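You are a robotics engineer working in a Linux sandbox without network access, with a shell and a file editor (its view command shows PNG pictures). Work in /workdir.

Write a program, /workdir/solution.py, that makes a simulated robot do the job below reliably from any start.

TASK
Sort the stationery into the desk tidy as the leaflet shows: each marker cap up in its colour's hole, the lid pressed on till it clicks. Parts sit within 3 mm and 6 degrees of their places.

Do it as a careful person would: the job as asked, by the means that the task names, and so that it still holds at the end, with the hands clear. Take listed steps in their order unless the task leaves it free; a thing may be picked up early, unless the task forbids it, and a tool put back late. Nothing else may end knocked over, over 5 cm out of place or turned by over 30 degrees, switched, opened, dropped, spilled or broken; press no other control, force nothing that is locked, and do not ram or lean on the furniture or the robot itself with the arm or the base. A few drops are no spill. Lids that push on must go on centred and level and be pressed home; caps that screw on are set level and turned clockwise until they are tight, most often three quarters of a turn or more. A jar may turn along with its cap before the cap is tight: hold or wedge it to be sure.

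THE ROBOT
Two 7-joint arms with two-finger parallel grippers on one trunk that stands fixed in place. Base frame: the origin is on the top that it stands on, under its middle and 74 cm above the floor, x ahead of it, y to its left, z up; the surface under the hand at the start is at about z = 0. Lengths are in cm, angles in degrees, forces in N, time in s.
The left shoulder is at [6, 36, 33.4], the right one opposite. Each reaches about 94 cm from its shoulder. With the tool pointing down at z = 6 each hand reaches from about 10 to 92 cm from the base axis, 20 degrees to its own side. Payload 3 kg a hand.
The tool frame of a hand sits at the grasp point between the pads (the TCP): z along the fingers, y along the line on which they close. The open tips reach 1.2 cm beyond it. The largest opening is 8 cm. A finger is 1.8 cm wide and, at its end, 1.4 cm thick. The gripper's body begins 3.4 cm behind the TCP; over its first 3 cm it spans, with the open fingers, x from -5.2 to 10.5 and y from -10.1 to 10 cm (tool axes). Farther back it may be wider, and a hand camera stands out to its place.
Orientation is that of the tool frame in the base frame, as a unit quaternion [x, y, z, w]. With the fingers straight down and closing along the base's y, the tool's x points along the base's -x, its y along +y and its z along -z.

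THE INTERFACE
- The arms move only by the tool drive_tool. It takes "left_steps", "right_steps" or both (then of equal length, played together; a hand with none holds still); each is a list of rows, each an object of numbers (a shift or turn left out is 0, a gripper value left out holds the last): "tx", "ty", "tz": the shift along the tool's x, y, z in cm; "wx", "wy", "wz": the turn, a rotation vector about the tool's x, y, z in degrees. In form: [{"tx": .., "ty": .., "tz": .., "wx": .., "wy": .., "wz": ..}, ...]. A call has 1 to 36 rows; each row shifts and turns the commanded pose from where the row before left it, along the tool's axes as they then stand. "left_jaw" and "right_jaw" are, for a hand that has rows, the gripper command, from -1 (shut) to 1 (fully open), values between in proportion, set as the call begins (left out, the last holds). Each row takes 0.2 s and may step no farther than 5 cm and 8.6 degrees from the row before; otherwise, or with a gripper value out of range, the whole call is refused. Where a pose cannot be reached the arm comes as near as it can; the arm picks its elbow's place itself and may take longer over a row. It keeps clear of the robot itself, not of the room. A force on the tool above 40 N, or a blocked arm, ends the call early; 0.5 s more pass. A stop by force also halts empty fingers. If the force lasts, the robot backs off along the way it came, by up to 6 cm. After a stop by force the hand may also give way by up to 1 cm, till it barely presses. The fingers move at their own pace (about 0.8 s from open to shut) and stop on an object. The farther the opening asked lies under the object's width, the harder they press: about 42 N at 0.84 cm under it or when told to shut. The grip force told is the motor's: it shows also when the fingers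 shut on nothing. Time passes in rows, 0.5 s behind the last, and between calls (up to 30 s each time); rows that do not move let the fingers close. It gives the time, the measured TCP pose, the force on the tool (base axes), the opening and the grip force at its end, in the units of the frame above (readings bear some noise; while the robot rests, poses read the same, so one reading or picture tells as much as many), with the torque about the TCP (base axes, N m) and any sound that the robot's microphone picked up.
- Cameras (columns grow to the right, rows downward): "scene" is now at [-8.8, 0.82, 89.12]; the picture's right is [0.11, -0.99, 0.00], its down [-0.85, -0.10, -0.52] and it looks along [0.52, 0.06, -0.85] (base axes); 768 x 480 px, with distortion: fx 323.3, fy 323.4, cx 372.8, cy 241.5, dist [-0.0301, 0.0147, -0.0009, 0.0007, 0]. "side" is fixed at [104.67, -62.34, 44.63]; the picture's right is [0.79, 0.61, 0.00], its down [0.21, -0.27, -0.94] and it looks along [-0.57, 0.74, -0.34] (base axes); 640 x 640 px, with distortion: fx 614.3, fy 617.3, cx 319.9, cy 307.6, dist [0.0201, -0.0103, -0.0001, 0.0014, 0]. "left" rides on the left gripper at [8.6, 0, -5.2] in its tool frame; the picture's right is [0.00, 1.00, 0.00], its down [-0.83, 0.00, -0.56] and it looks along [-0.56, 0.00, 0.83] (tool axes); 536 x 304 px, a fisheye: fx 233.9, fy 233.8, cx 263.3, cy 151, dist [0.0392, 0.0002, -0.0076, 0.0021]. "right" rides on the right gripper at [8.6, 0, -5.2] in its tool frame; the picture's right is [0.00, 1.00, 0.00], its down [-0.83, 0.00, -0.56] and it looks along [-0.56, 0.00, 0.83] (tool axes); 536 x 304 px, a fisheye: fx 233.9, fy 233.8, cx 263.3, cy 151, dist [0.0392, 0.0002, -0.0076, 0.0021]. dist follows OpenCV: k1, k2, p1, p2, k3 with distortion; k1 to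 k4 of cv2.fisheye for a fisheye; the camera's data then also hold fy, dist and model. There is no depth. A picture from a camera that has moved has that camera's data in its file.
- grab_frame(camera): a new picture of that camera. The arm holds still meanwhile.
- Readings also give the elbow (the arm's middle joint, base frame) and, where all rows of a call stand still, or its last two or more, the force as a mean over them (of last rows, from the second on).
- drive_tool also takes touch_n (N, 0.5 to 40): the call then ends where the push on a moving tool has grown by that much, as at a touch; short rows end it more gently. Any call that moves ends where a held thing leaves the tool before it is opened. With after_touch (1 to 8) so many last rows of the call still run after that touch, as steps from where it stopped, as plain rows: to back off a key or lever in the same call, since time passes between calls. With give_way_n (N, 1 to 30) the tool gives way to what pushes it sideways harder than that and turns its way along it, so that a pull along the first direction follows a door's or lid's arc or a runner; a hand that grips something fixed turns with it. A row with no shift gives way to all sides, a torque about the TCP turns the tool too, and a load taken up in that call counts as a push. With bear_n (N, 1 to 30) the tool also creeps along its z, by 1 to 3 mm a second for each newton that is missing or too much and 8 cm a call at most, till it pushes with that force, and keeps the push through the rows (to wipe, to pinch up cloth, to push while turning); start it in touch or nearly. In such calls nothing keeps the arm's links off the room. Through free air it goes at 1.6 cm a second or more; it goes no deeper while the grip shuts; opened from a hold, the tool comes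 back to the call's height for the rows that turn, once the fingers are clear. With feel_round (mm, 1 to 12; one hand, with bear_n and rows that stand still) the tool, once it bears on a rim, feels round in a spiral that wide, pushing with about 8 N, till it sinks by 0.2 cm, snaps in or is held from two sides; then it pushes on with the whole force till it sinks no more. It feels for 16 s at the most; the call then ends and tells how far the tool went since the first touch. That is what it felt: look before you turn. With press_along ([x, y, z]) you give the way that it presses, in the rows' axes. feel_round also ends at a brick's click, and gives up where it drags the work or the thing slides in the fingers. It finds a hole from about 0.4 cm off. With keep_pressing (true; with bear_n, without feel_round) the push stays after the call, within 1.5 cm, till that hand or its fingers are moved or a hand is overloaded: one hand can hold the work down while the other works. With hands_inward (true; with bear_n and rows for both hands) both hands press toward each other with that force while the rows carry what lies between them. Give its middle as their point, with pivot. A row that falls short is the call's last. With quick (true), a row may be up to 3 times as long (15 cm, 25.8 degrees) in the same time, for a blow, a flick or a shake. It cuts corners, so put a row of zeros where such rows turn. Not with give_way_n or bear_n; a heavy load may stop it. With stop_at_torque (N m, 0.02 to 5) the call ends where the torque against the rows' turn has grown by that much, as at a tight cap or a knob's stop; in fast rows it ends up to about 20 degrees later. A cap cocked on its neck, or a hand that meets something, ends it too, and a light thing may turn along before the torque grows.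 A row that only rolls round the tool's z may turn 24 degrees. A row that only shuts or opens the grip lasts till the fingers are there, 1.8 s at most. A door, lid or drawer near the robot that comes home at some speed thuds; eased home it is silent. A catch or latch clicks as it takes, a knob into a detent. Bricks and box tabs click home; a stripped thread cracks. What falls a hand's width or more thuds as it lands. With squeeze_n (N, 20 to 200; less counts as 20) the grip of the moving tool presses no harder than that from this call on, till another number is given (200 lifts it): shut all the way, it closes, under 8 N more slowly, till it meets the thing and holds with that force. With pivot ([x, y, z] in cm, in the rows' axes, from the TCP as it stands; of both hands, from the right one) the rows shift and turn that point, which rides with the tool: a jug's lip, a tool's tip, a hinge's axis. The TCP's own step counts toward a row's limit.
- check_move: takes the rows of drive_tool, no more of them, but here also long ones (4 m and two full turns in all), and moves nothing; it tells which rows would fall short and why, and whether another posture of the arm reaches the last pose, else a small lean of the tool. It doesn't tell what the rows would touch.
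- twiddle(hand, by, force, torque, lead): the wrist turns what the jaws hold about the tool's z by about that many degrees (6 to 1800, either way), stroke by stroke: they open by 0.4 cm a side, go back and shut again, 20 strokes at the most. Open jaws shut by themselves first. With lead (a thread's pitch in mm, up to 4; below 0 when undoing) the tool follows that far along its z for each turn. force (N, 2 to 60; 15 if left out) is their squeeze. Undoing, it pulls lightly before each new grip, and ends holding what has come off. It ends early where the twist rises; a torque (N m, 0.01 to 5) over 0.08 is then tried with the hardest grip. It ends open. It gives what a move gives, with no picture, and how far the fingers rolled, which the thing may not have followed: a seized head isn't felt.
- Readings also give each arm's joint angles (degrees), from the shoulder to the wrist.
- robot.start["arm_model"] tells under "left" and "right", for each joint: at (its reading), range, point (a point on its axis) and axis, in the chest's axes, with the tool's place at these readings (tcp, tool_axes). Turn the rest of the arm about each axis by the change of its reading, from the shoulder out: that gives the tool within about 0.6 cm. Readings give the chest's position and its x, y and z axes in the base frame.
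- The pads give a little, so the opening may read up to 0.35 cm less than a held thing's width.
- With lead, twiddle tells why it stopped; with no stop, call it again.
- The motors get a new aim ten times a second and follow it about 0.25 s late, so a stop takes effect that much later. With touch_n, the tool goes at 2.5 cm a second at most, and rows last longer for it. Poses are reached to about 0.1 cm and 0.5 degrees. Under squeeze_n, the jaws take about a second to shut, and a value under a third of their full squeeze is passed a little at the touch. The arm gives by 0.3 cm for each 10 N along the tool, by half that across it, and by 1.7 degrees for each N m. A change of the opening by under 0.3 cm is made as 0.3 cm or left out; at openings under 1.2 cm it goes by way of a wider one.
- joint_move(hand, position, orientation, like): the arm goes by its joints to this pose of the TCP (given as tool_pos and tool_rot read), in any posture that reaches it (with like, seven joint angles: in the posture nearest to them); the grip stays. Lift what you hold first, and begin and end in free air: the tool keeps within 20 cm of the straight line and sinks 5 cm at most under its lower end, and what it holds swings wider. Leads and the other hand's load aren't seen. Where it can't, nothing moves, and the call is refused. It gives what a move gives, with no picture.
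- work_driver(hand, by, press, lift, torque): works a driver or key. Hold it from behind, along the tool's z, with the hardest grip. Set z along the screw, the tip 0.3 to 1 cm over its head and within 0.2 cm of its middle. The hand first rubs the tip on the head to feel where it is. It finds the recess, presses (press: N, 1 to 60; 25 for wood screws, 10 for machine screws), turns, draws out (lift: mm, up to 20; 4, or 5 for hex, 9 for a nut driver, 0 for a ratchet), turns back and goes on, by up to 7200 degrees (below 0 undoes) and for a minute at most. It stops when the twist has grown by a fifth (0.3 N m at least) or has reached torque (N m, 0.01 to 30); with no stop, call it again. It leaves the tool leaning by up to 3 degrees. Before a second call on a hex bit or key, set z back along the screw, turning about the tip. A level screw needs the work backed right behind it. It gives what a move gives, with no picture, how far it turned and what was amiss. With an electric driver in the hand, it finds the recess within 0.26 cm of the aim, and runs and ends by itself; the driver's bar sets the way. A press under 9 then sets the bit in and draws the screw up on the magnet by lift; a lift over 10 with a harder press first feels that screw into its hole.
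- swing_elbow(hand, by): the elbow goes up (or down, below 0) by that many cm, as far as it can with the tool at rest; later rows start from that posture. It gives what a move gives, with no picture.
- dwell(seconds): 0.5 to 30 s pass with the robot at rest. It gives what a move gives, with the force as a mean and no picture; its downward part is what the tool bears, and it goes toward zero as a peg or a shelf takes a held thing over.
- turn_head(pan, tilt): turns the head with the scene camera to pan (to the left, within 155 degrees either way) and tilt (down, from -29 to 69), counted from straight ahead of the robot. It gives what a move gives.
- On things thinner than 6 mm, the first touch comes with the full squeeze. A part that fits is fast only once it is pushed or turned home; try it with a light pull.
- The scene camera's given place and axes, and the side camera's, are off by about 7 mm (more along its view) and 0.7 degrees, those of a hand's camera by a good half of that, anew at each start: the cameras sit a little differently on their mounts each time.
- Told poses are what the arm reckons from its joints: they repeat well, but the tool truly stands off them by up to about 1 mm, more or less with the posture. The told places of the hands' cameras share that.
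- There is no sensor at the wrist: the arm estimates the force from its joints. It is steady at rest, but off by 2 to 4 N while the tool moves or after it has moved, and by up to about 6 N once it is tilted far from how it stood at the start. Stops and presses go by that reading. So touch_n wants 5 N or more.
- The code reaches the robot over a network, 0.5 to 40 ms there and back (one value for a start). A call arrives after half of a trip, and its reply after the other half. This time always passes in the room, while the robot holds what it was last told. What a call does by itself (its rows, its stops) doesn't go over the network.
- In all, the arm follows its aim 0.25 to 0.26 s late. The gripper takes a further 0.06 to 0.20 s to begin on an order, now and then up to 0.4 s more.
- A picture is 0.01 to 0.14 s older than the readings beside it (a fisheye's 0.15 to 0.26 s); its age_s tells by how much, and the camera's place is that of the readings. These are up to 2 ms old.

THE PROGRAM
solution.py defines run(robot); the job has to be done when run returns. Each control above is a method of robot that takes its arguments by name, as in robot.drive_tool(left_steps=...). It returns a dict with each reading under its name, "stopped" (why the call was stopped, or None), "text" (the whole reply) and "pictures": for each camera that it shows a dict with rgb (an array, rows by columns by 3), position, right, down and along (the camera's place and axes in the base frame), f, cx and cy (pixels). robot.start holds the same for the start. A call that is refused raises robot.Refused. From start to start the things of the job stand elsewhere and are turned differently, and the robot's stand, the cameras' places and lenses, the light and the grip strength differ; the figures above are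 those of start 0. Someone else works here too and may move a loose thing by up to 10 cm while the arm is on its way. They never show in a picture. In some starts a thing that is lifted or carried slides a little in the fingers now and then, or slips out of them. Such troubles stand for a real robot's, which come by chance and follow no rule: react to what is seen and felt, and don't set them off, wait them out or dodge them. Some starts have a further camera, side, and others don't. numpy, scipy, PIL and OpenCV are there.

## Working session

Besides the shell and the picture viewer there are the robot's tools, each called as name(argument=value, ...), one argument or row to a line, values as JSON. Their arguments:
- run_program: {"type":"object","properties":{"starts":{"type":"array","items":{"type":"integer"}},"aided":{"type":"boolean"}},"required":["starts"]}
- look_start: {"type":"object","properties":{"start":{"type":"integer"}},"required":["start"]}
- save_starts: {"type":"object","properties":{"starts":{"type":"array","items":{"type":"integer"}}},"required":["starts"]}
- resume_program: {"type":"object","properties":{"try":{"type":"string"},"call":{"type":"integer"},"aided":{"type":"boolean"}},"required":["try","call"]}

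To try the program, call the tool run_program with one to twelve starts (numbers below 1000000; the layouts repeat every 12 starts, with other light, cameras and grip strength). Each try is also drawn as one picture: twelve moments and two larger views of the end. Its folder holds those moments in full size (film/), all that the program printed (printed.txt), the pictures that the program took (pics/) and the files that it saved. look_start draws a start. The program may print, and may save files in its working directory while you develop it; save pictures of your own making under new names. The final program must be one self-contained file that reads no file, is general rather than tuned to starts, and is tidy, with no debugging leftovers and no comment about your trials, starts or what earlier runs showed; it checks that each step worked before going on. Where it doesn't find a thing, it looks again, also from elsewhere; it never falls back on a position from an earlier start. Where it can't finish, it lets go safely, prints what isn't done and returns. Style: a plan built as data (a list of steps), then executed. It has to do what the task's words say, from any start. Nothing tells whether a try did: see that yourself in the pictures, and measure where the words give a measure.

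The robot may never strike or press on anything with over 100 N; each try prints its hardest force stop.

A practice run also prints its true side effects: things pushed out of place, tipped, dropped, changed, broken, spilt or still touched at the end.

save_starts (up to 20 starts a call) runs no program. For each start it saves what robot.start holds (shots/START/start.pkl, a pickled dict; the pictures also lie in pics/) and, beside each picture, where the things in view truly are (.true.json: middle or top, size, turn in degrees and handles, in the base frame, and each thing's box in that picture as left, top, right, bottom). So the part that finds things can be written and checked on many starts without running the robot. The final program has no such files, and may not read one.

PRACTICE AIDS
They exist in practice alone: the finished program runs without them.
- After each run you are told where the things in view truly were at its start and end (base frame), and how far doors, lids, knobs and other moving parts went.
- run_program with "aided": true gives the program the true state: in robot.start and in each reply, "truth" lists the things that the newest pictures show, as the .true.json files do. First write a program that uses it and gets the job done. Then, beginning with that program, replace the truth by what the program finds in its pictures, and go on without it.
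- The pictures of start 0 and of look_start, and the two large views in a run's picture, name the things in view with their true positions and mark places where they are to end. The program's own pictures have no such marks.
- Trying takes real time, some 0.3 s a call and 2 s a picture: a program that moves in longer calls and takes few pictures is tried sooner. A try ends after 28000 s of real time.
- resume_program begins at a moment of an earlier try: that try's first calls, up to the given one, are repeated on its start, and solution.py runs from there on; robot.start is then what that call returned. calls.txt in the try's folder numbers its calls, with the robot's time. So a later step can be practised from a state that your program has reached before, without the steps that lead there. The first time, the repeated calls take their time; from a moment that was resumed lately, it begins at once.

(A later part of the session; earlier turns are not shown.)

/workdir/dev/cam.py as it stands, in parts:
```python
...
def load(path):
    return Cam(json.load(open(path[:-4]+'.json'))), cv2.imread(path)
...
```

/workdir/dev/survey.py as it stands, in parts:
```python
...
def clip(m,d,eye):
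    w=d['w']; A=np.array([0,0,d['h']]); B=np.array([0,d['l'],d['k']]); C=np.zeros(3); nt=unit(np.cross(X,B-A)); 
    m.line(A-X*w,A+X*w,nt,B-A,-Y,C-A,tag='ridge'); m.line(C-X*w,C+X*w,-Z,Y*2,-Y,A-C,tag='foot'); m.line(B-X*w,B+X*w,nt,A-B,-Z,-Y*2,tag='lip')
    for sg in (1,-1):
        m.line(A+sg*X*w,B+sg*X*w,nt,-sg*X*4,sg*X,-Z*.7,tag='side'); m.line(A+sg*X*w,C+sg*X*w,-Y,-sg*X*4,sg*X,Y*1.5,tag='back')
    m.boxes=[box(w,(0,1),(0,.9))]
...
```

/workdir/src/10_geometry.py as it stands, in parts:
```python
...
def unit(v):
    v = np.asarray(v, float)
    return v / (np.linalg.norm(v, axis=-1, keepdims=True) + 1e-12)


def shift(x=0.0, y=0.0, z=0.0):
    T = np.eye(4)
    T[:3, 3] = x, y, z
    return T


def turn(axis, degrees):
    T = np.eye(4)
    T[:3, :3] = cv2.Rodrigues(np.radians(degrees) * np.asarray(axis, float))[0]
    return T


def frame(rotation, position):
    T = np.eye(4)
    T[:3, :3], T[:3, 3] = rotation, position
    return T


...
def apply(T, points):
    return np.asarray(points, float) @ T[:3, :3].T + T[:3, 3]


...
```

```bash
cd /workdir; ls start0/pics; cat shots/0/pics/000_scene.true.json | head -c 5000; echo; python - <<'E'
import pickle
s=pickle.load(open('shots/0/start.pkl','rb'))
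for k,v in s.items():
    if k not in('pictures','text'): print(k,v)
print(s['text'])
E
```

```text
000_left.json
000_left.png
000_right.json
000_right.png
000_scene.json
000_scene.png
000_side.json
000_side.png
{"time_s": 0.0, "things": [{"name": "bamboo base", "centre": [41.5, 11.8, 1.8], "size": [34.0, 12.0, 1.8], "yaw": 90.0, "tilt": 0, "foot_top_z": [0.9, 2.7], "box": [295, 223, 409, 270]}, {"name": "mesh pot", "centre": [32.1, -22.6, 5.4], "size": [7.6, 7.6, 9.0], "yaw": 175.0, "tilt": 0, "foot_top_z": [0.9, 9.9], "box": [450, 259, 486, 301]}, {"name": "marker grid", "centre": [49.5, -13.7, 3.1], "size": [7.8, 7.8, 4.4], "yaw": 170.0, "tilt": 0, "foot_top_z": [0.9, 5.3], "box": [421, 217, 450, 245]}, {"name": "red flipchart marker", "centre": [57.8, -6.9, 1.7], "size": [1.7, 1.7, 13.5], "yaw": 96.0, "tilt": 90, "foot_top_z": [0.9, 2.6], "box": [412, 193, 419, 228]}, {"name": "black flipchart marker", "centre": [57.7, -0.7, 1.7], "size": [1.7, 1.7, 13.5], "yaw": -94.0, "tilt": 90, "foot_top_z": [0.9, 2.6], "box": [391, 192, 402, 226]}, {"name": "green flipchart marker", "centre": [57.6, 5.1, 1.7], "size": [1.7, 1.7, 13.5], "yaw": 83.0, "tilt": 90, "foot_top_z": [0.9, 2.6], "box": [373, 191, 386, 225]}, {"name": "blue flipchart marker", "centre": [57.6, 10.8, 1.7], "size": [1.7, 1.7, 13.5], "yaw": 94.0, "tilt": 90, "foot_top_z": [0.9, 2.6], "box": [359, 189, 366, 223]}, {"name": "frosted case", "centre": [41.0, 36.8, 3.2], "size": [20.4, 9.2, 4.6], "yaw": -178.0, "tilt": 0, "foot_top_z": [0.9, 5.5], "box": [249, 206, 295, 270]}, {"name": "divider", "centre": [43.0, -26.7, 3.4], "size": [0.2, 8.5, 3.9], "yaw": 90.0, "tilt": 0, "foot_top_z": [1.4, 5.3], "box": [476, 237, 481, 265]}, {"name": "memo block", "centre": [58.5, 18.8, 1.8], "size": [5.1, 7.6, 1.7], "yaw": 81.0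, "tilt": 0, "foot_top_z": [0.9, 2.6], "box": [329, 190, 350, 213]}, {"name": "divider", "centre": [43.0, -22.7, 3.4], "size": [0.2, 8.5, 3.9], "yaw": 90.0, "tilt": 0, "foot_top_z": [1.4, 5.3], "box": [464, 236, 468, 262]}, {"name": "memo block", "centre": [59.5, 28.3, 1.8], "size": [5.1, 7.6, 1.7], "yaw": 104.0, "tilt": 0, "foot_top_z": [0.9, 2.6], "box": [305, 186, 321, 207]}, {"name": "big pink clip", "centre": [60.0, -16.2, 1.4], "size": [4.1, 7.1, 1.6], "yaw": 160.0, "tilt": 5, "foot_top_z": [0.3, 2.5], "box": [430, 199, 453, 214]}, {"name": "big green clip", "centre": [59.5, 39.8, 1.4], "size": [4.1, 7.1, 1.6], "yaw": 25.0, "tilt": 5, "foot_top_z": [0.3, 2.5], "box": [271, 186, 293, 199]}, {"name": "frosted lid", "centre": [41.0, 50.0, 2.3], "size": [21.1, 9.9, 2.8], "yaw": 180.0, "tilt": 0, "foot_top_z": [0.9, 3.8], "box": [209, 207, 259, 266]}, {"name": "slotted block", "centre": [43.0, -24.7, 1.7], "size": [6.8, 10.0, 1.6], "yaw": 90.0, "tilt": 0, "foot_top_z": [0.9, 2.5], "box": [459, 238, 483, 270]}]}
stopped None
time 0.0
left_tool_pos [60.39, 26.69, 29.25]
left_tool_rot [0.0, 1.0, 0.0, 0.0]
left_wrist_force [0.0, 0.0, 0.0]
left_wrist_torque [0.0, 0.0, 0.0]
left_opening 8.01
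left_gripper_force 0.1
left_joint angles [6.8, 3.1, 2.9, 120.8, -0.2, 56.1, 9.9]
left_elbow [15.8, 34.4, 64.5]
right_tool_pos [58.52, -22.92, 29.25]
right_tool_rot [0.0, 1.0, 0.0, 0.0]
right_wrist_force [0.0, 0.0, 0.0]
right_wrist_torque [0.0, 0.0, 0.0]
right_opening 8.01
right_gripper_force 0.1
right_joint angles [9.2, 1.3, 4.8, 123.0, -0.1, 55.7, 14.1]
right_elbow [14.69, -33.89, 64.79]
chest position [-0.01, -0.01, 33.39]
chest axes [[1.0, 0.0, 0.0], [0.0, 1.0, 0.0], [0.0, 0.0, 1.0]]
head pan, tilt [6.5, 58.6]
arm_model {'left': {'at': [6.82, 3.05, 2.92, 120.84, -0.18, 56.12, 9.85], 'range': [[-164.0, 164.0], [-99.0, 99.0], [-164.0, 164.0], [6.0, 174.0], [-164.0, 164.0], [-33.0, 179.0], [-209.0, 119.0]], 'point': [[6.0, 36.0, 0.0], [6.0, 36.0, 0.0], [7.67, 35.8, 31.56], [15.79, 34.41, 31.12], [51.74, 28.2, 16.56], [51.74, 28.2, 16.56], [60.4, 26.69, 5.86]], 'axis': [[0.0, 0.0, -1.0], [0.1188, 0.9929, 0.0], [-0.0529, 0.0063, -0.9986], [0.1691, 0.9856, -0.0027], [-0.8179, 0.1419, 0.5575], [0.1709, 0.9853, -0.0001], [0.0002, 0.0, 1.0]], 'slides': [False, False, False, False, False, False, False], 'tcp': [60.4, 26.69, -4.14], 'tool_axes': [[-1.0, -0.0003, 0.0002], [-0.0003, 1.0, 0.0], [-0.0002, 0.0, -1.0]]}, 'right': {'at': [9.23, 1.32, 4.77, 123.02, -0.14, 55.69, 14.07], 'range': [[-164.0, 164.0], [-99.0, 99.0], [-164.0, 164.0], [6.0, 174.0], [-164.0, 164.0], [-33.0, 179.0], [-209.0, 119.0]], 'point': [[6.0, -36.0, 0.0], [6.0, -36.0, 0.0], [6.72, -35.88, 31.6], [14.72, -33.89, 31.41], [50.0, -25.06, 16.56], [50.0, -25.06, 16.56], [58.53, -22.92, 5.86]], 'axis': [[0.0, 0.0, 1.0], [-0.1604, 0.9871, 0.0], [0.0227, 0.0037, 0.9997], [-0.242, 0.9703, 0.0019], [0.801, 0.2009, -0.564], [-0.2433, 0.9699, -0.0001], [-0.0003, -0.0002, -1.0]], 'slides': [False, False, False, False,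 False, False, False], 'tcp': [58.52, -22.92, -4.14], 'tool_axes': [[-1.0, -0.0002, 0.0003], [-0.0002, 1.0, -0.0002], [-0.0003, -0.0002, -1.0]]}}
time: 0.0
left_tool_pos: [60.39, 26.69, 29.25]
left_tool_rot: [0.0, 1.0, 0.0, 0.0]
left_wrist_force: [0.0, 0.0, 0.0]
left_wrist_torque: [0.0, 0.0, 0.0]
left_opening: 8.01
left_gripper_force: 0.1
left_joint angles: [6.8, 3.1, 2.9, 120.8, -0.2, 56.1, 9.9]
left_elbow: [15.8, 34.4, 64.5]
right_tool_pos: [58.52, -22.92, 29.25]
right_tool_rot: [0.0, 1.0, 0.0, 0.0]
right_wrist_force: [0.0, 0.0, 0.0]
right_wrist_torque: [0.0, 0.0, 0.0]
right_opening: 8.01
right_gripper_force: 0.1
right_joint angles: [9.2, 1.3, 4.8, 123.0, -0.1, 55.7, 14.1]
right_elbow: [14.69, -33.89, 64.79]
chest position: [-0.01, -0.01, 33.39]
chest axes: [[1.0, 0.0, 0.0], [0.0, 1.0, 0.0], [0.0, 0.0, 1.0]]
head pan, tilt: [6.5, 58.6]
```

View /workdir/start0/pics/000_scene.png

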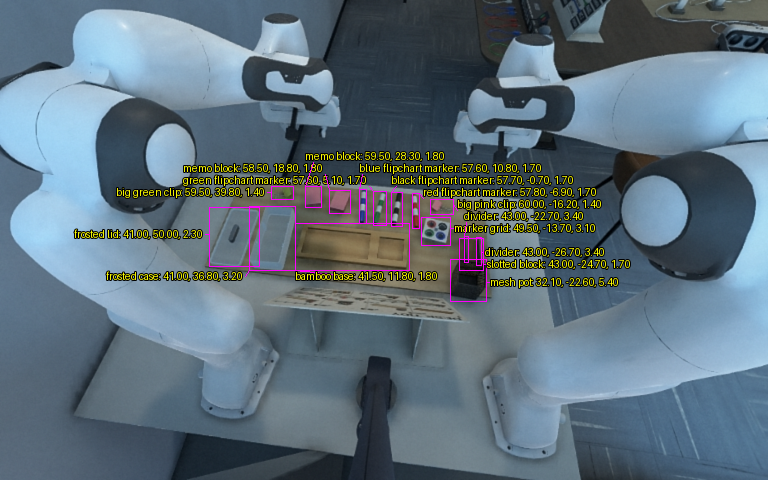

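View /workdir/start0/pics/000_side.png

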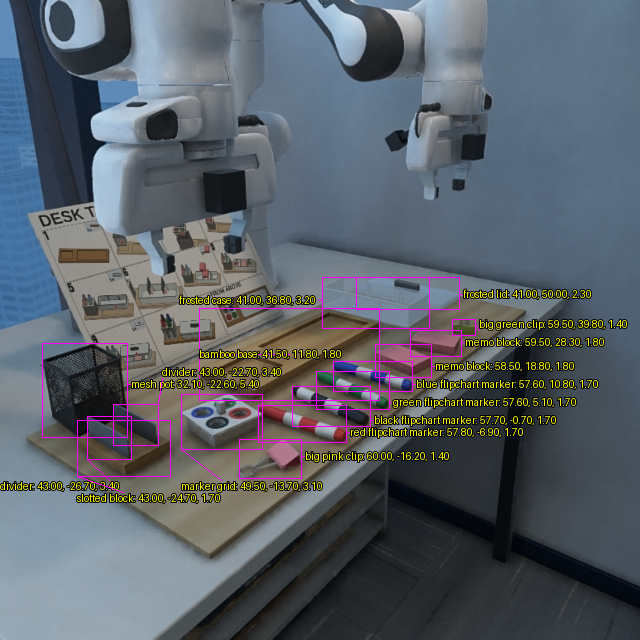

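View /workdir/dev/panel9.png

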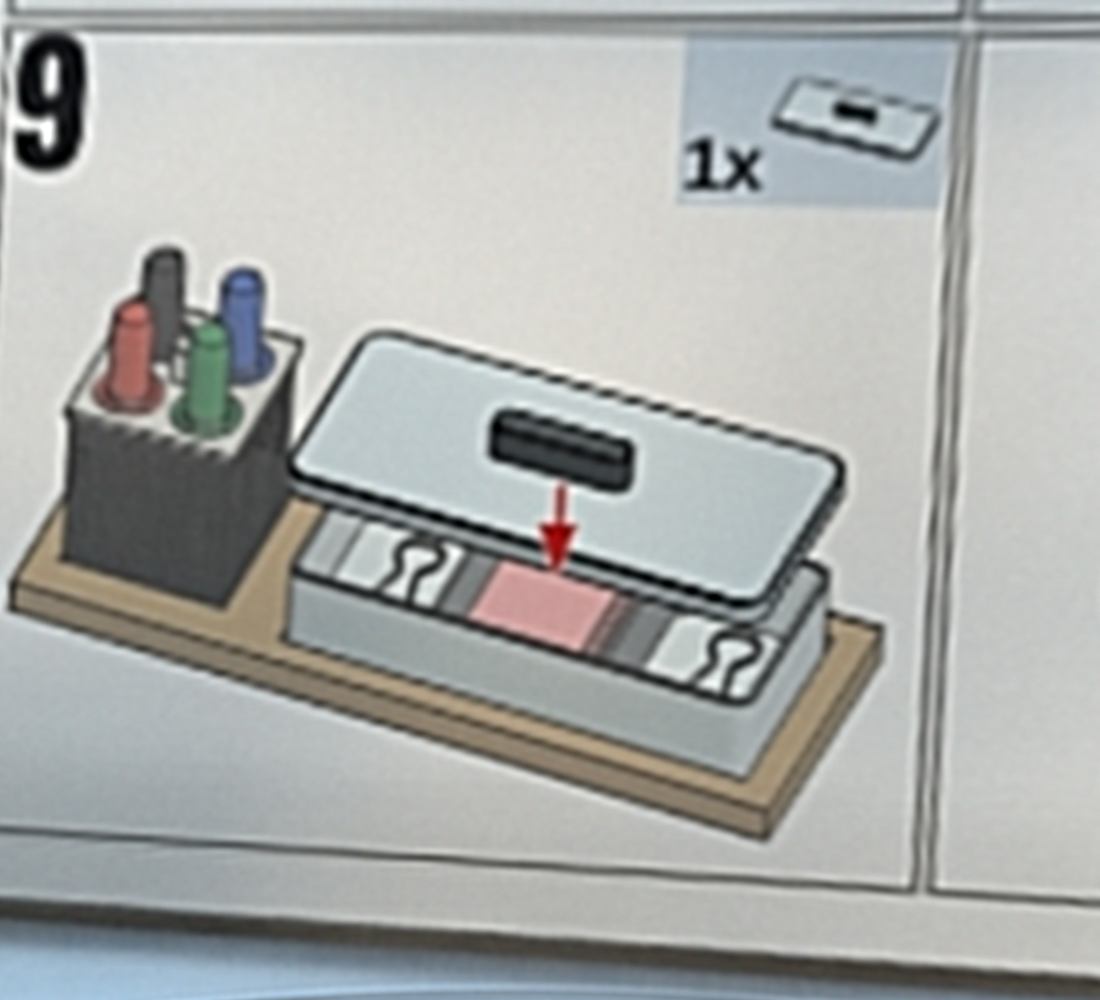

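```bash
cd /workdir; cat dev/leaf2.py; cat dev/leaf.py; ls runs/005_start3/pics | head -50; ls /tmp/*.png
```

```text
from cam import *
import glob
fs=sorted(glob.glob('../runs/005_start3/pics/*_right.png'))[-20:]
n=np.array([0.863,0.08,0.5]); ey=np.array([-0.093,0.996,0]); up=np.cross(n,ey); c=np.array([22.2,7,13.3])
outs=[]
for k,(v,u) in enumerate([(-0.7,7.7),(-0.7,17.5),(-9.9,-11.8)]):
    ims=[]
    for f in fs[6*k:6*k+6]:
        cm,im=load(f)
        ims.append(rect(cm,im,c+ey*(u-5.5)+up*(v+4.5),ey,-up,11,10,100,cv2.INTER_LANCZOS4).astype(np.float32))
    acc=[ims[0]]
    for im in ims[1:]:
        W=np.eye(3,dtype=np.float32)
        hp=lambda a:(lambda g:g/cv2.GaussianBlur(g,(0,0),40))(cv2.GaussianBlur(a.mean(2),(0,0),3))
        _,W=cv2.findTransformECC(hp(ims[0]),hp(im),W,cv2.MOTION_HOMOGRAPHY,(3,100,1e-6))
        acc.append(cv2.warpPerspective(im,W,im.shape[1::-1],flags=cv2.INTER_CUBIC+cv2.WARP_INVERSE_MAP,borderMode=cv2.BORDER_REPLICATE))
    m=np.mean(acc,0); m=m+1.5*(m-cv2.GaussianBlur(m,(0,0),5)); m*=215/np.percentile(m,90)
    m=np.clip(m,0,255).astype(np.uint8); cv2.imwrite(f'panel{7+k}.png',m); outs.append(m)
cv2.imwrite('/tmp/a.png',np.vstack([cv2.resize(o[230:930],None,fx=1.8,fy=1.8,interpolation=cv2.INTER_CUBIC) for o in outs[2:]]))
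cv2.imwrite('/tmp/b.png',cv2.resize(outs[1][280:1000],None,fx=1.8,fy=1.8,interpolation=cv2.INTER_CUBIC))
from cam import *
import glob
fs=sorted(glob.glob('../runs/002_start5/pics/*_right.png'))[2:26]
n=np.array([0.863,0.08,0.5]); ey=np.array([-0.093,0.996,0]); up=np.cross(n,ey); c=np.array([22.2,7,13.3])
vu=[(9,-14),(9,-5),(9,5),(9,14),(1,14),(1,5),(1,-5),(1,-14),(-5,-14),(-5,-5),(-5,5),(-5,14)]
T={}
for k,(v,u) in enumerate(vu):
    ims=[]
    for f in fs[2*k:2*k+2]:
        cm,im=load(f)
        vv={9:8.5,1:0,-5:-8.5}[v]; uu={-14:-15,-5:-5,5:5,14:15}[u]
        ims.append(rect(cm,im,c+ey*(uu-6.5)+up*(vv+5.5),ey,-up,13,11,40,cv2.INTER_LANCZOS4).astype(np.float32))
    W=np.eye(2,3,dtype=np.float32)
    _,W=cv2.findTransformECC(ims[0].mean(2),ims[1].mean(2),W,cv2.MOTION_AFFINE)
    m=(ims[0]+cv2.warpAffine(ims[1],W,ims[0].shape[1::-1],flags=cv2.INTER_CUBIC+cv2.WARP_INVERSE_MAP,borderMode=cv2.BORDER_REPLICATE))/2
    m=m+0.8*(m-cv2.GaussianBlur(m,(0,0),3))
    T[v,u]=np.clip(m*1.3,0,255).astype(np.uint8)
cv2.imwrite('/tmp/a.png',np.vstack([np.hstack([T[v,u] for u in (-14,-5,5,14)]) for v in (9,1,-5)]))
000_left.json
000_left.png
000_right.json
000_right.png
000_scene.json
000_scene.png
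000_side.json
000_side.png
003_right.json
003_right.png
005_right.json
005_right.png
008_right.json
008_right.png
054_right.json
054_right.png
056_right.json
056_right.png
079_right.json
079_right.png
081_right.json
081_right.png
083_right.json
083_right.png
085_right.json
085_right.png
087_right.json
087_right.png
090_right.json
090_right.png
092_right.json
092_right.png
094_right.json
094_right.png
096_right.json
096_right.png
099_right.json
099_right.png
101_right.json
101_right.png
103_right.json
103_right.png
106_right.json
106_right.png
108_right.json
108_right.png
110_right.json
110_right.png
112_right.json
112_right.png
/tmp/a.png
/tmp/b.png
/tmp/c.png
```

```bash
cd /workdir/dev; cp /tmp/a.png /tmp/p9.png; python leaf.py; python -c "
import cv2; print(cv2.imread('/tmp/a.png').shape)"
```

```text
(1320, 2080, 3)
```

View /tmp/a.png

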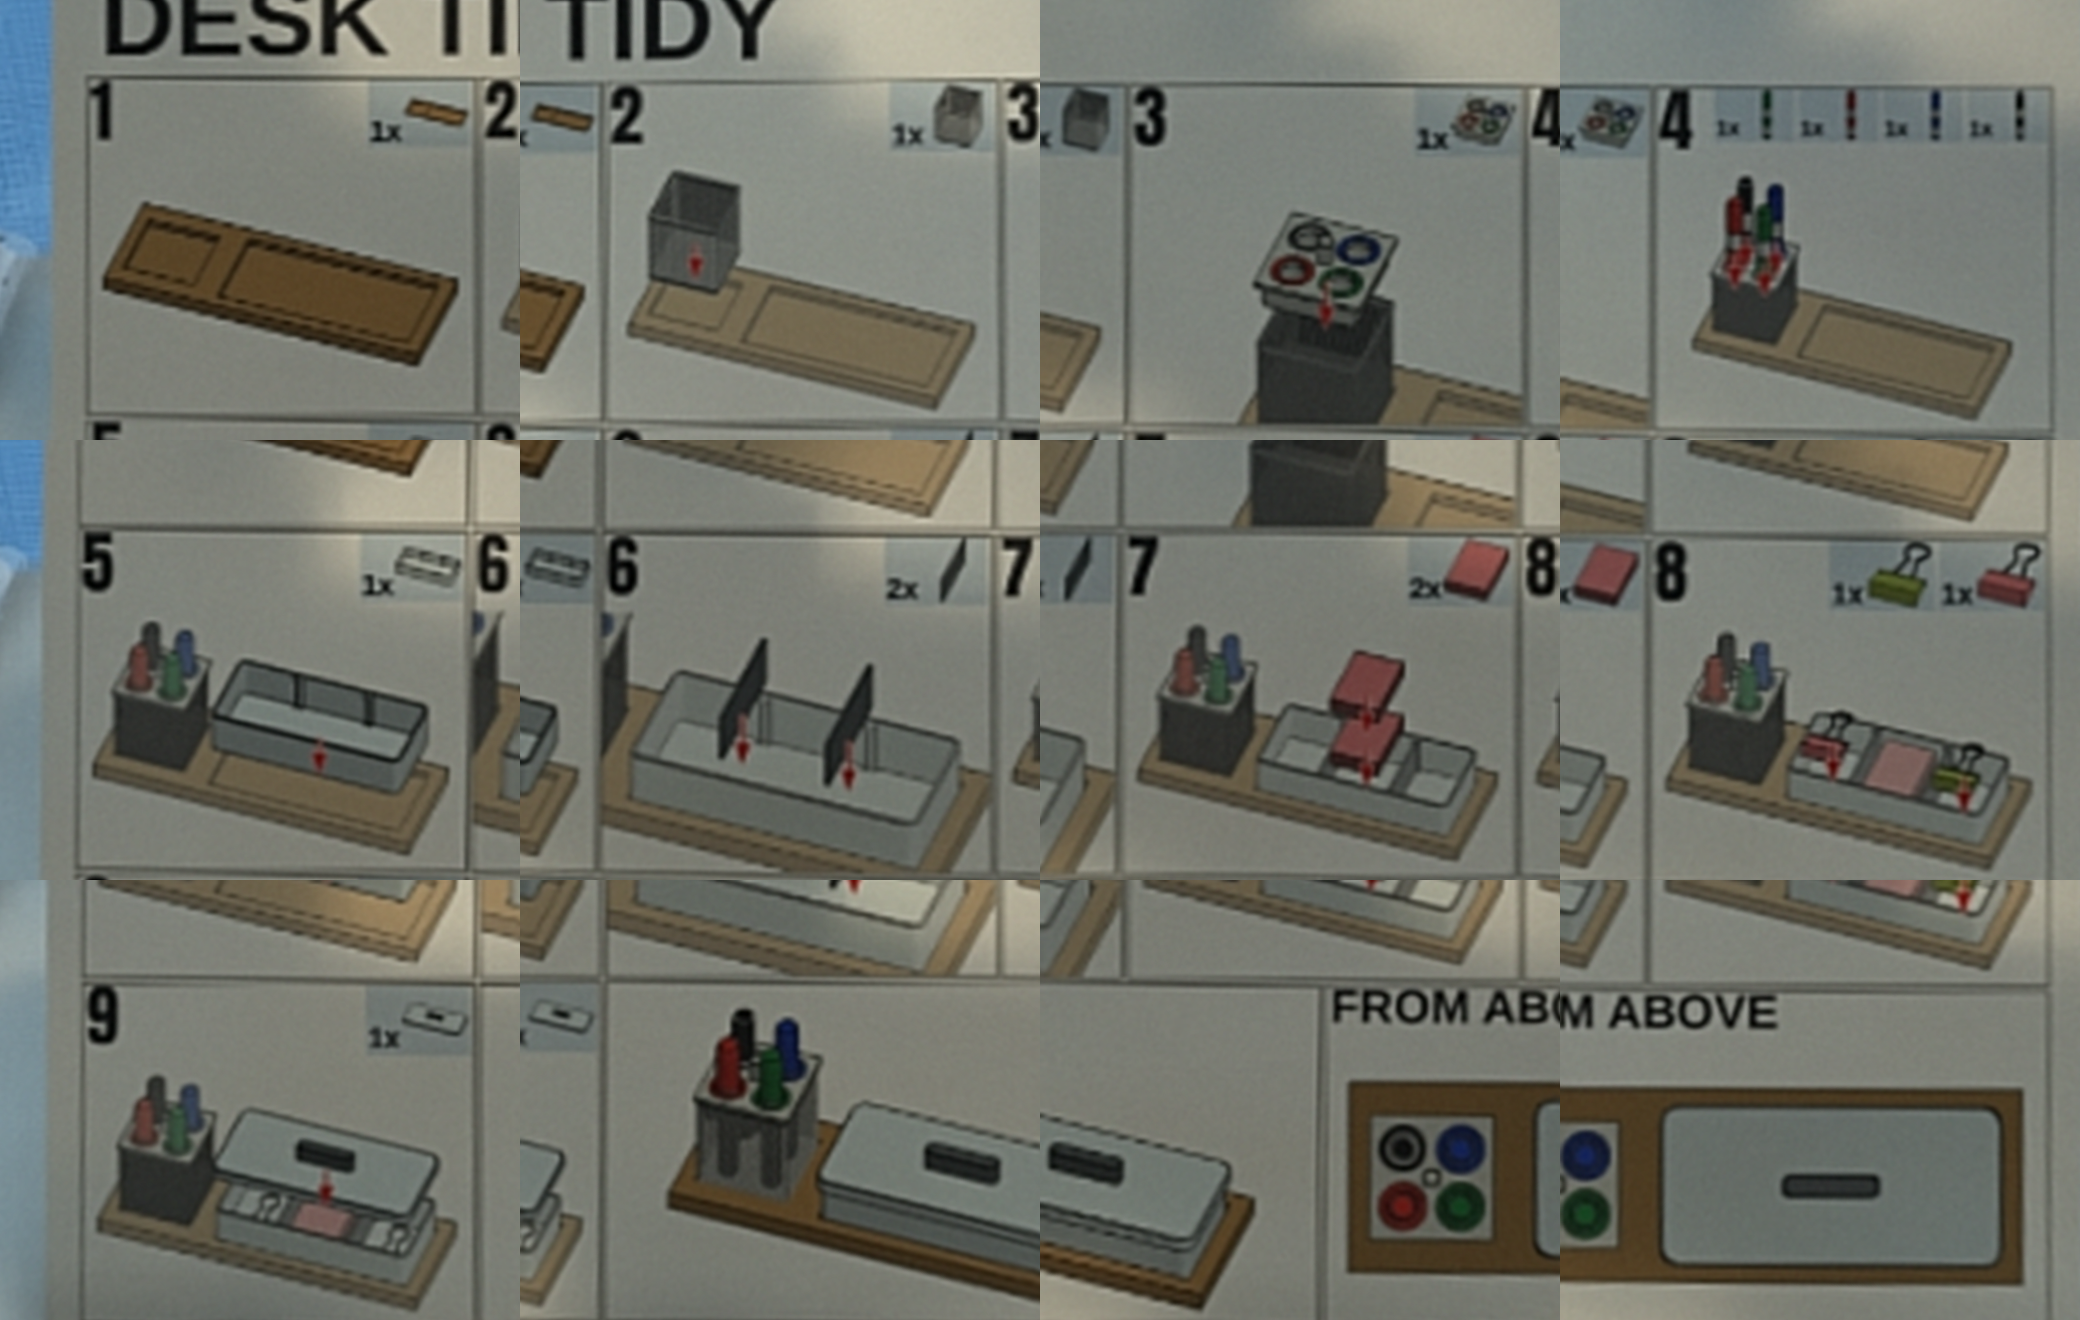

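```bash
cd /workdir/dev; cat > /tmp/dlt.py <<'E'
import numpy as np
from scipy.optimize import least_squares
P=np.array([(-17,-6,1.8),(17,-6,1.8),(17,6,1.8),(-17,-6,0),(17,-6,0),(17,6,0),(-11.8-3.9,-3.9,10.35),(-11.8+3.9,3.9,10.35),(-11.8-3.7,-3.7,1.8),(-11.8+3.7,-3.7,1.8)])
U=np.array([(22,635),(1378,1042),(1588,712),(20,682),(1376,1098),(1586,768),(122,320),(543,202),(112,592),(403,680)],float)
def pr(p,P):
    a=np.c_[P,np.ones(len(P))]@p[:8].reshape(4,2)
    return a/(1+((a-[800,700])@p[8:10])[:,None]*1e-5)
A=np.linalg.lstsq(np.c_[P,np.ones(len(P))],U,rcond=None)[0]
r=least_squares(lambda p:(pr(p,P)-U).ravel(),np.r_[A.ravel(),0,0]);p=r.x;print(p.round(2),r.fun.round(1))
def back(u,z):
    return least_squares(lambda q:(pr(p,np.array([[q[0],q[1],z]]))[0]-u),[0,0]).x-[5.2,0]
for z in (1.5,1.8,2.1):
  print(z,[ (n,back(u,z).round(2)) for n,u in [('pink loop',(757,590)),('tip',(768,565)),('neck',(735,625)),('green loop',(1322,757)),('tip',(1333,732)),('neck',(1300,792))]])
print([back(u,4.65).round(2) for u in [(903,598),(845,690),(1105,657),(1048,752)]])
E
python /tmp/dlt.py
```

```text
[ 39.1   10.81  15.58 -27.55   1.74 -32.38 778.37 729.29  -4.14   1.01] [ 0.7 -2.5  1.8 -1.5  0.5 -0.7 -0.4  6.5 -0.4  1.1 -1.9  2.9 -3.1  4.
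  2.4 -1.7  2.7 -2.7 -2.3 -5.5]
1.5 [('pink loop', array([-6.85,  2.63])), ('tip', array([-6.94,  3.52])), ('neck', array([-6.87,  1.33])), ('green loop', array([6.94, 2.55])), ('tip', array([6.85, 3.42])), ('neck', array([6.94, 1.27]))]
1.8 [('pink loop', array([-6.74,  2.32])), ('tip', array([-6.83,  3.21])), ('neck', array([-6.76,  1.02])), ('green loop', array([7.05, 2.24])), ('tip', array([6.96, 3.11])), ('neck', array([7.05, 0.96]))]
2.1 [('pink loop', array([-6.63,  2.01])), ('tip', array([-6.72,  2.9 ])), ('neck', array([-6.65,  0.71])), ('green loop', array([7.16, 1.93])), ('tip', array([7.07, 2.8 ])), ('neck', array([7.16, 0.65]))]
[array([-2.52,  0.46]), array([-2.57, -2.96]), array([2.41, 0.45]), array([ 2.45, -3.03])]
```

View /tmp/b.png

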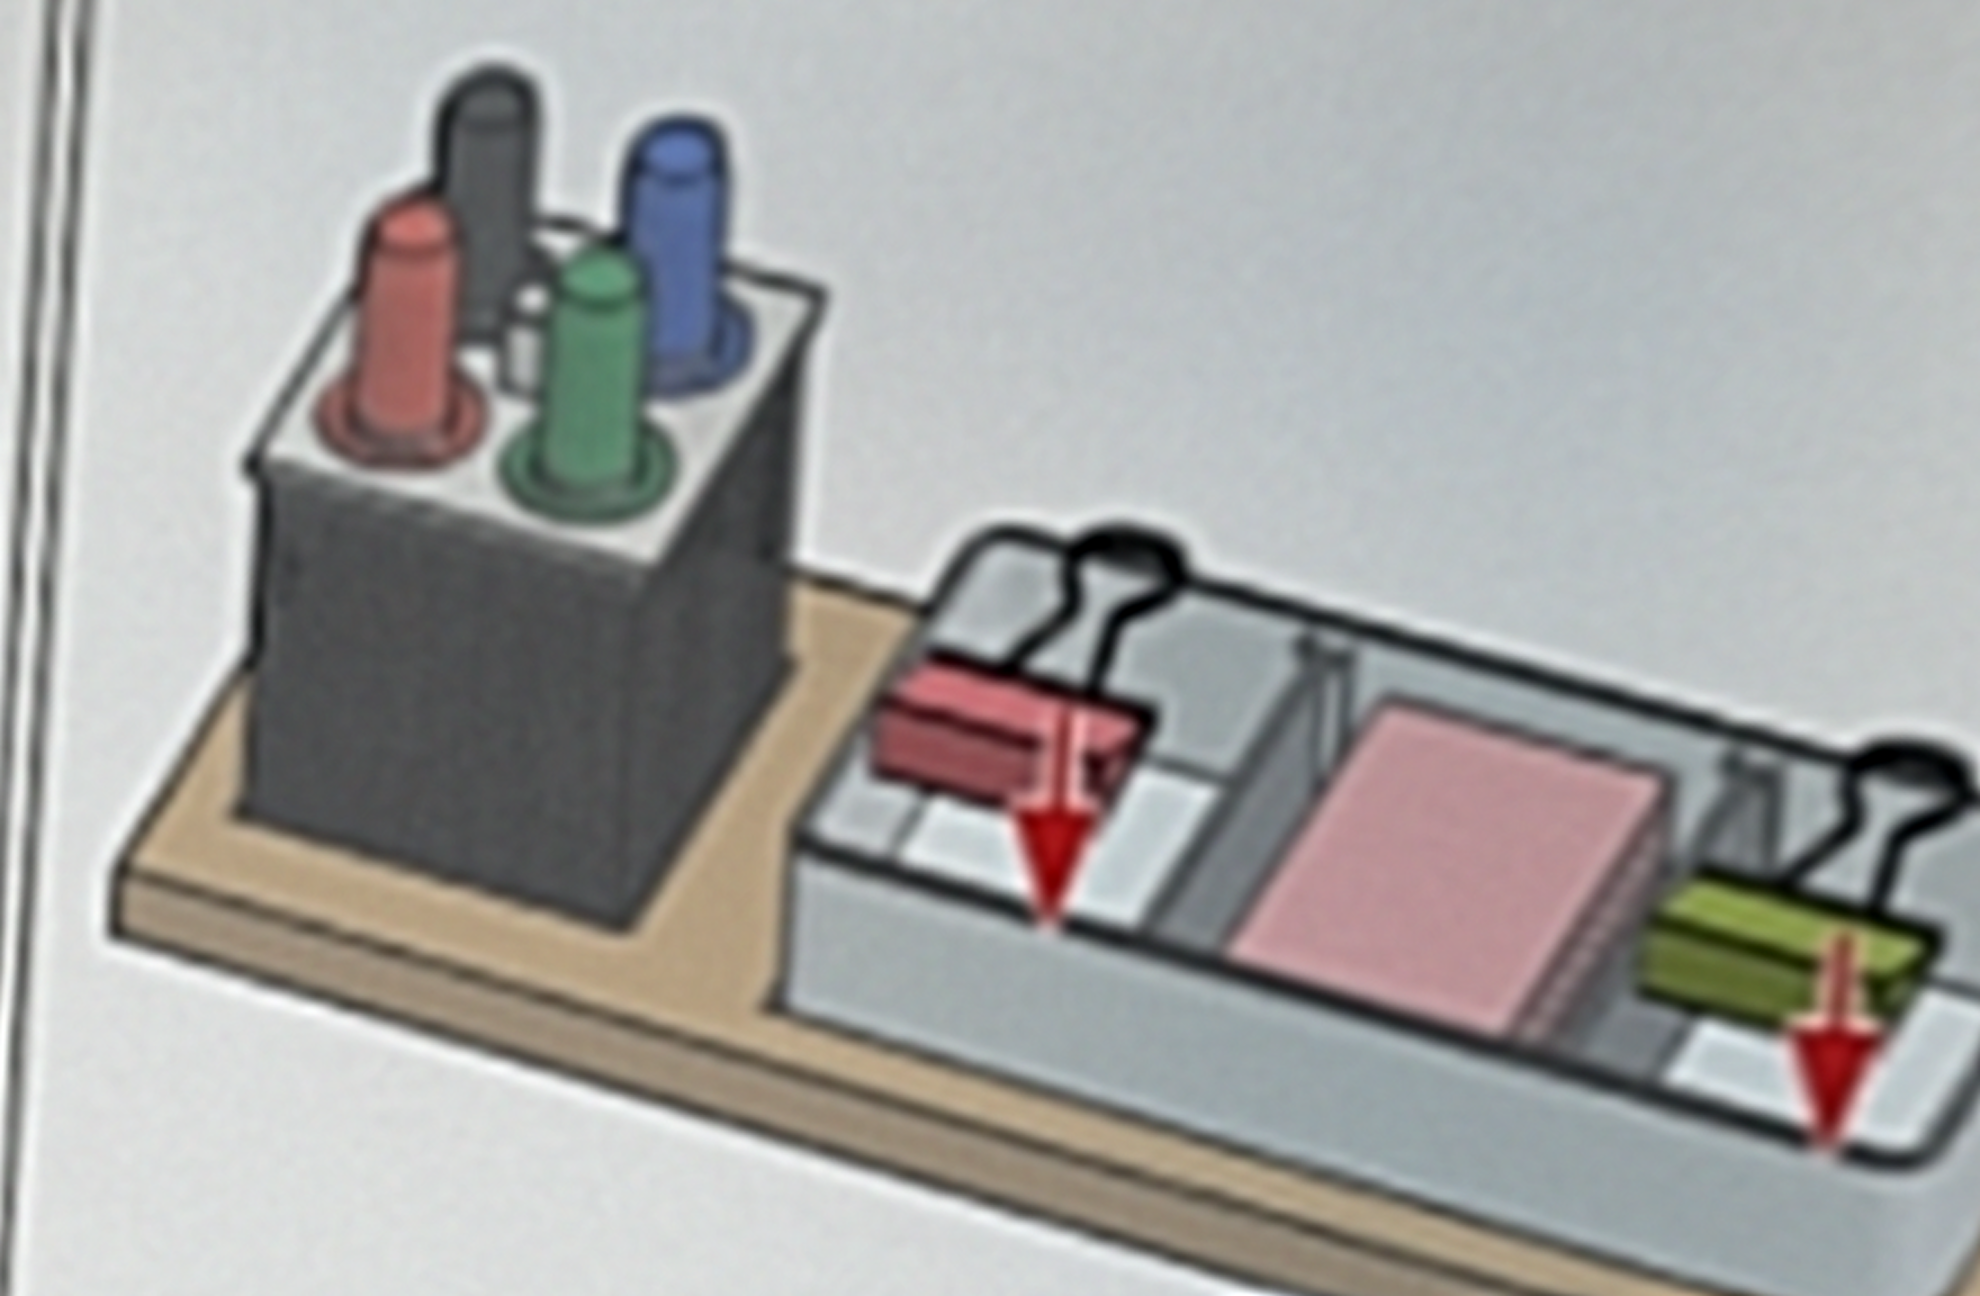

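```bash
cd /workdir; cat > src/30_chain.py <<'E'


# ---------------------------------------------------------------- the arms


class Chain:
    """The kinematics of one arm."""

    EASY = np.array([0.0, 15.0, 0.0, 105.0, 0.0, 70.0, -45.0])
    STIFFNESS = np.array([0.4, 0.3, 1.0, 0.1, 0.5, 0.3, 0.15])

    def __init__(self, model, chest):
        self.zero = np.array(model["at"], float)
        self.low, self.high = np.array(model["range"], float).T
        self.points = apply(chest, model["point"])
        self.axes = unit(model["axis"]) @ chest[:3, :3].T
        self.tool = chest @ frame(Rotation.from_matrix(np.transpose(model["tool_axes"])).as_matrix(), model["tcp"])

    def links(self, joints):
        """How each link has moved from where it stood in the model."""
        T, moved = np.eye(4), []
        for point, axis, angle in zip(self.points, self.axes, np.radians(joints - self.zero)):
            R = cv2.Rodrigues(axis * angle)[0]
            T = T @ frame(R, point - R @ point)
            moved.append(T)
        return np.array(moved)

    def pose(self, joints):
        return self.links(joints)[-1] @ self.tool

    def margin(self, joints):
        return np.minimum(joints - self.low, self.high - joints).min()

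    def solve(self, goal, joints, rounds=60):
        """Easy joint angles for a pose of the tool, found from the given ones; None if there are none."""
        for count in range(rounds):
            links = self.links(joints)
            now = links[-1] @ self.tool
            miss = np.r_[(goal[:3, 3] - now[:3, 3]) / 30, cv2.Rodrigues(goal[:3, :3] @ now[:3, :3].T)[0].ravel()]
            axes = np.einsum("kij,kj->ki", links[:, :3, :3], self.axes)
            points = np.einsum("kij,kj->ki", links[:, :3, :3], self.points) + links[:, :3, 3]
            J = np.c_[np.cross(axes, now[:3, 3] - points) / 30, axes].T
            over = np.maximum(joints - self.high + 25, 0) + np.minimum(joints - self.low - 25, 0)
            pull = -np.radians(self.STIFFNESS * (joints - self.EASY) + 8 * over)
            softness = 1 / (self.STIFFNESS + 8 * (over != 0) + 0.5)
            back = softness[:, None] * J.T @ np.linalg.inv(J * softness @ J.T + 1e-4 * np.eye(6))
            drift = softness * pull - back @ J @ (softness * pull) if count < rounds - 6 else 0 * pull
            if np.abs(miss).max() < 2e-3 and np.abs(drift).max() < 0.01:
                return joints
            step = np.degrees(back @ miss + drift)
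            joints = np.clip(joints + step / max(1, np.abs(step).max() / 20), self.low + 2, self.high - 2)
        return None
E
cat > dev/lib.py <<'E'
import glob, os
def load_src(g, upto='99'):
    for f in sorted(glob.glob('/workdir/src/*.py')):
        if os.path.basename(f)[:2] <= upto: exec(compile(open(f).read(), f, 'exec'), g)
E
cat > /tmp/t.py <<'E'
import sys,pickle,time; sys.path.insert(0,'/workdir/dev')
from lib import *; load_src(globals())
np.set_printoptions(precision=0,suppress=True,linewidth=200)
s=pickle.load(open('/workdir/shots/0/start.pkl','rb'))
chest=frame(np.array(s['chest axes']).T,s['chest position'])
C={h:Chain(s['arm_model'][h],chest) for h in ('left','right')}
DOWN=turn(Y,180)
def show(h,T,tag):
    c=C[h]; out=[]
    for j5 in (-80,0,80):
      for j7 in (-170,-45,80):
        t=time.time(); q=c.solve(T,np.array([0,15,0,105,j5,70,j7],float))
        if q is not None and not any(np.abs(q-o).max()<10 for o in out): out.append(q)
    print(tag,h)
    for q in out:
        L=c.links(q); print('   ',q,round(c.margin(q)),'elbow',apply(L[3],c.points[3]),'wrist',apply(L[5],c.points[5]))
for th in (0,15):
  for z in (13,24):
    show('right',shift(46.5,-1.8,z)@turn(Z,-90)@DOWN@turn(Y,90-th),f'ins th{th} z{z}')
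    show('left',shift(46.5,1.8,z)@turn(Z,90)@DOWN@turn(Y,90-th),f'ins th{th} z{z}')
print((turn(Z,-90)@DOWN@turn(Y,90))[:3,:3])
for yaw in (0,180):
    show('right',shift(65,0,2)@turn(Z,yaw)@DOWN,f'pick {yaw}')
    show('left',shift(60,8,2)@turn(Z,yaw)@DOWN,f'pick {yaw}')
E
python /tmp/t.py
```

```text
ins th0 z13 right
    [  3.  31.  16. 135. 105.  78.  12.] 39 elbow [ 29. -32.  56.] wrist [ 45. -22.  22.]
ins th0 z13 left
    [  3.  31.  16. 135. 105.  78.  12.] 39 elbow [29. 32. 56.] wrist [45. 23. 22.]
ins th0 z24 right
    [ 11.  12.   9. 141. 107.  79.  25.] 33 elbow [ 20. -32.  63.] wrist [ 43. -23.  32.]
ins th0 z24 left
    [ 11.  12.   9. 141. 107.  80.  25.] 33 elbow [20. 32. 63.] wrist [43. 23. 32.]
ins th15 z13 right
    [ 140.  -80. -125.  115. -135.  -25. -148.] 8 elbow [ 35. -51.  34.] wrist [ 51. -24.  11.]
    [ 11.  23.  13. 137. 105.  64.  19.] 37 elbow [ 25. -30.  59.] wrist [ 44. -20.  26.]
ins th15 z13 left
    [ 140.  -80. -125.  115. -135.  -25. -148.] 8 elbow [35. 51. 34.] wrist [51. 24. 11.]
    [ 11.  23.  13. 137. 105.  64.  19.] 37 elbow [25. 30. 59.] wrist [44. 20. 26.]
ins th15 z24 right
    [ 16.   6.   8. 141. 102.  64.  33.] 33 elbow [ 16. -32.  64.] wrist [ 42. -20.  36.]
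ins th15 z24 left
    [ 16.   5.   8. 141. 102.  64.  33.] 33 elbow [16. 32. 64.] wrist [42. 20. 36.]
[[-0.  1. -0.]
 [ 0.  0.  1.]
 [ 1.  0. -0.]]
pick 0 right
    [30. 50.  2. 90. -2. 39. 33.] 49 elbow [ 32. -21.  47.] wrist [58. -5. 23.]
pick 0 left
    [ 26.  40.   2. 112.  -2.  28.  29.] 59 elbow [30. 24. 53.] wrist [52. 12. 23.]
pick 180 right
    [  22.   51.   11.   90.  -13.   40. -141.] 48 elbow [ 33. -23.  47.] wrist [58. -6. 23.]
pick 180 left
    [  16.   40.   11.  112.  -15.   29. -143.] 59 elbow [31. 27. 52.] wrist [53. 13. 23.]
```

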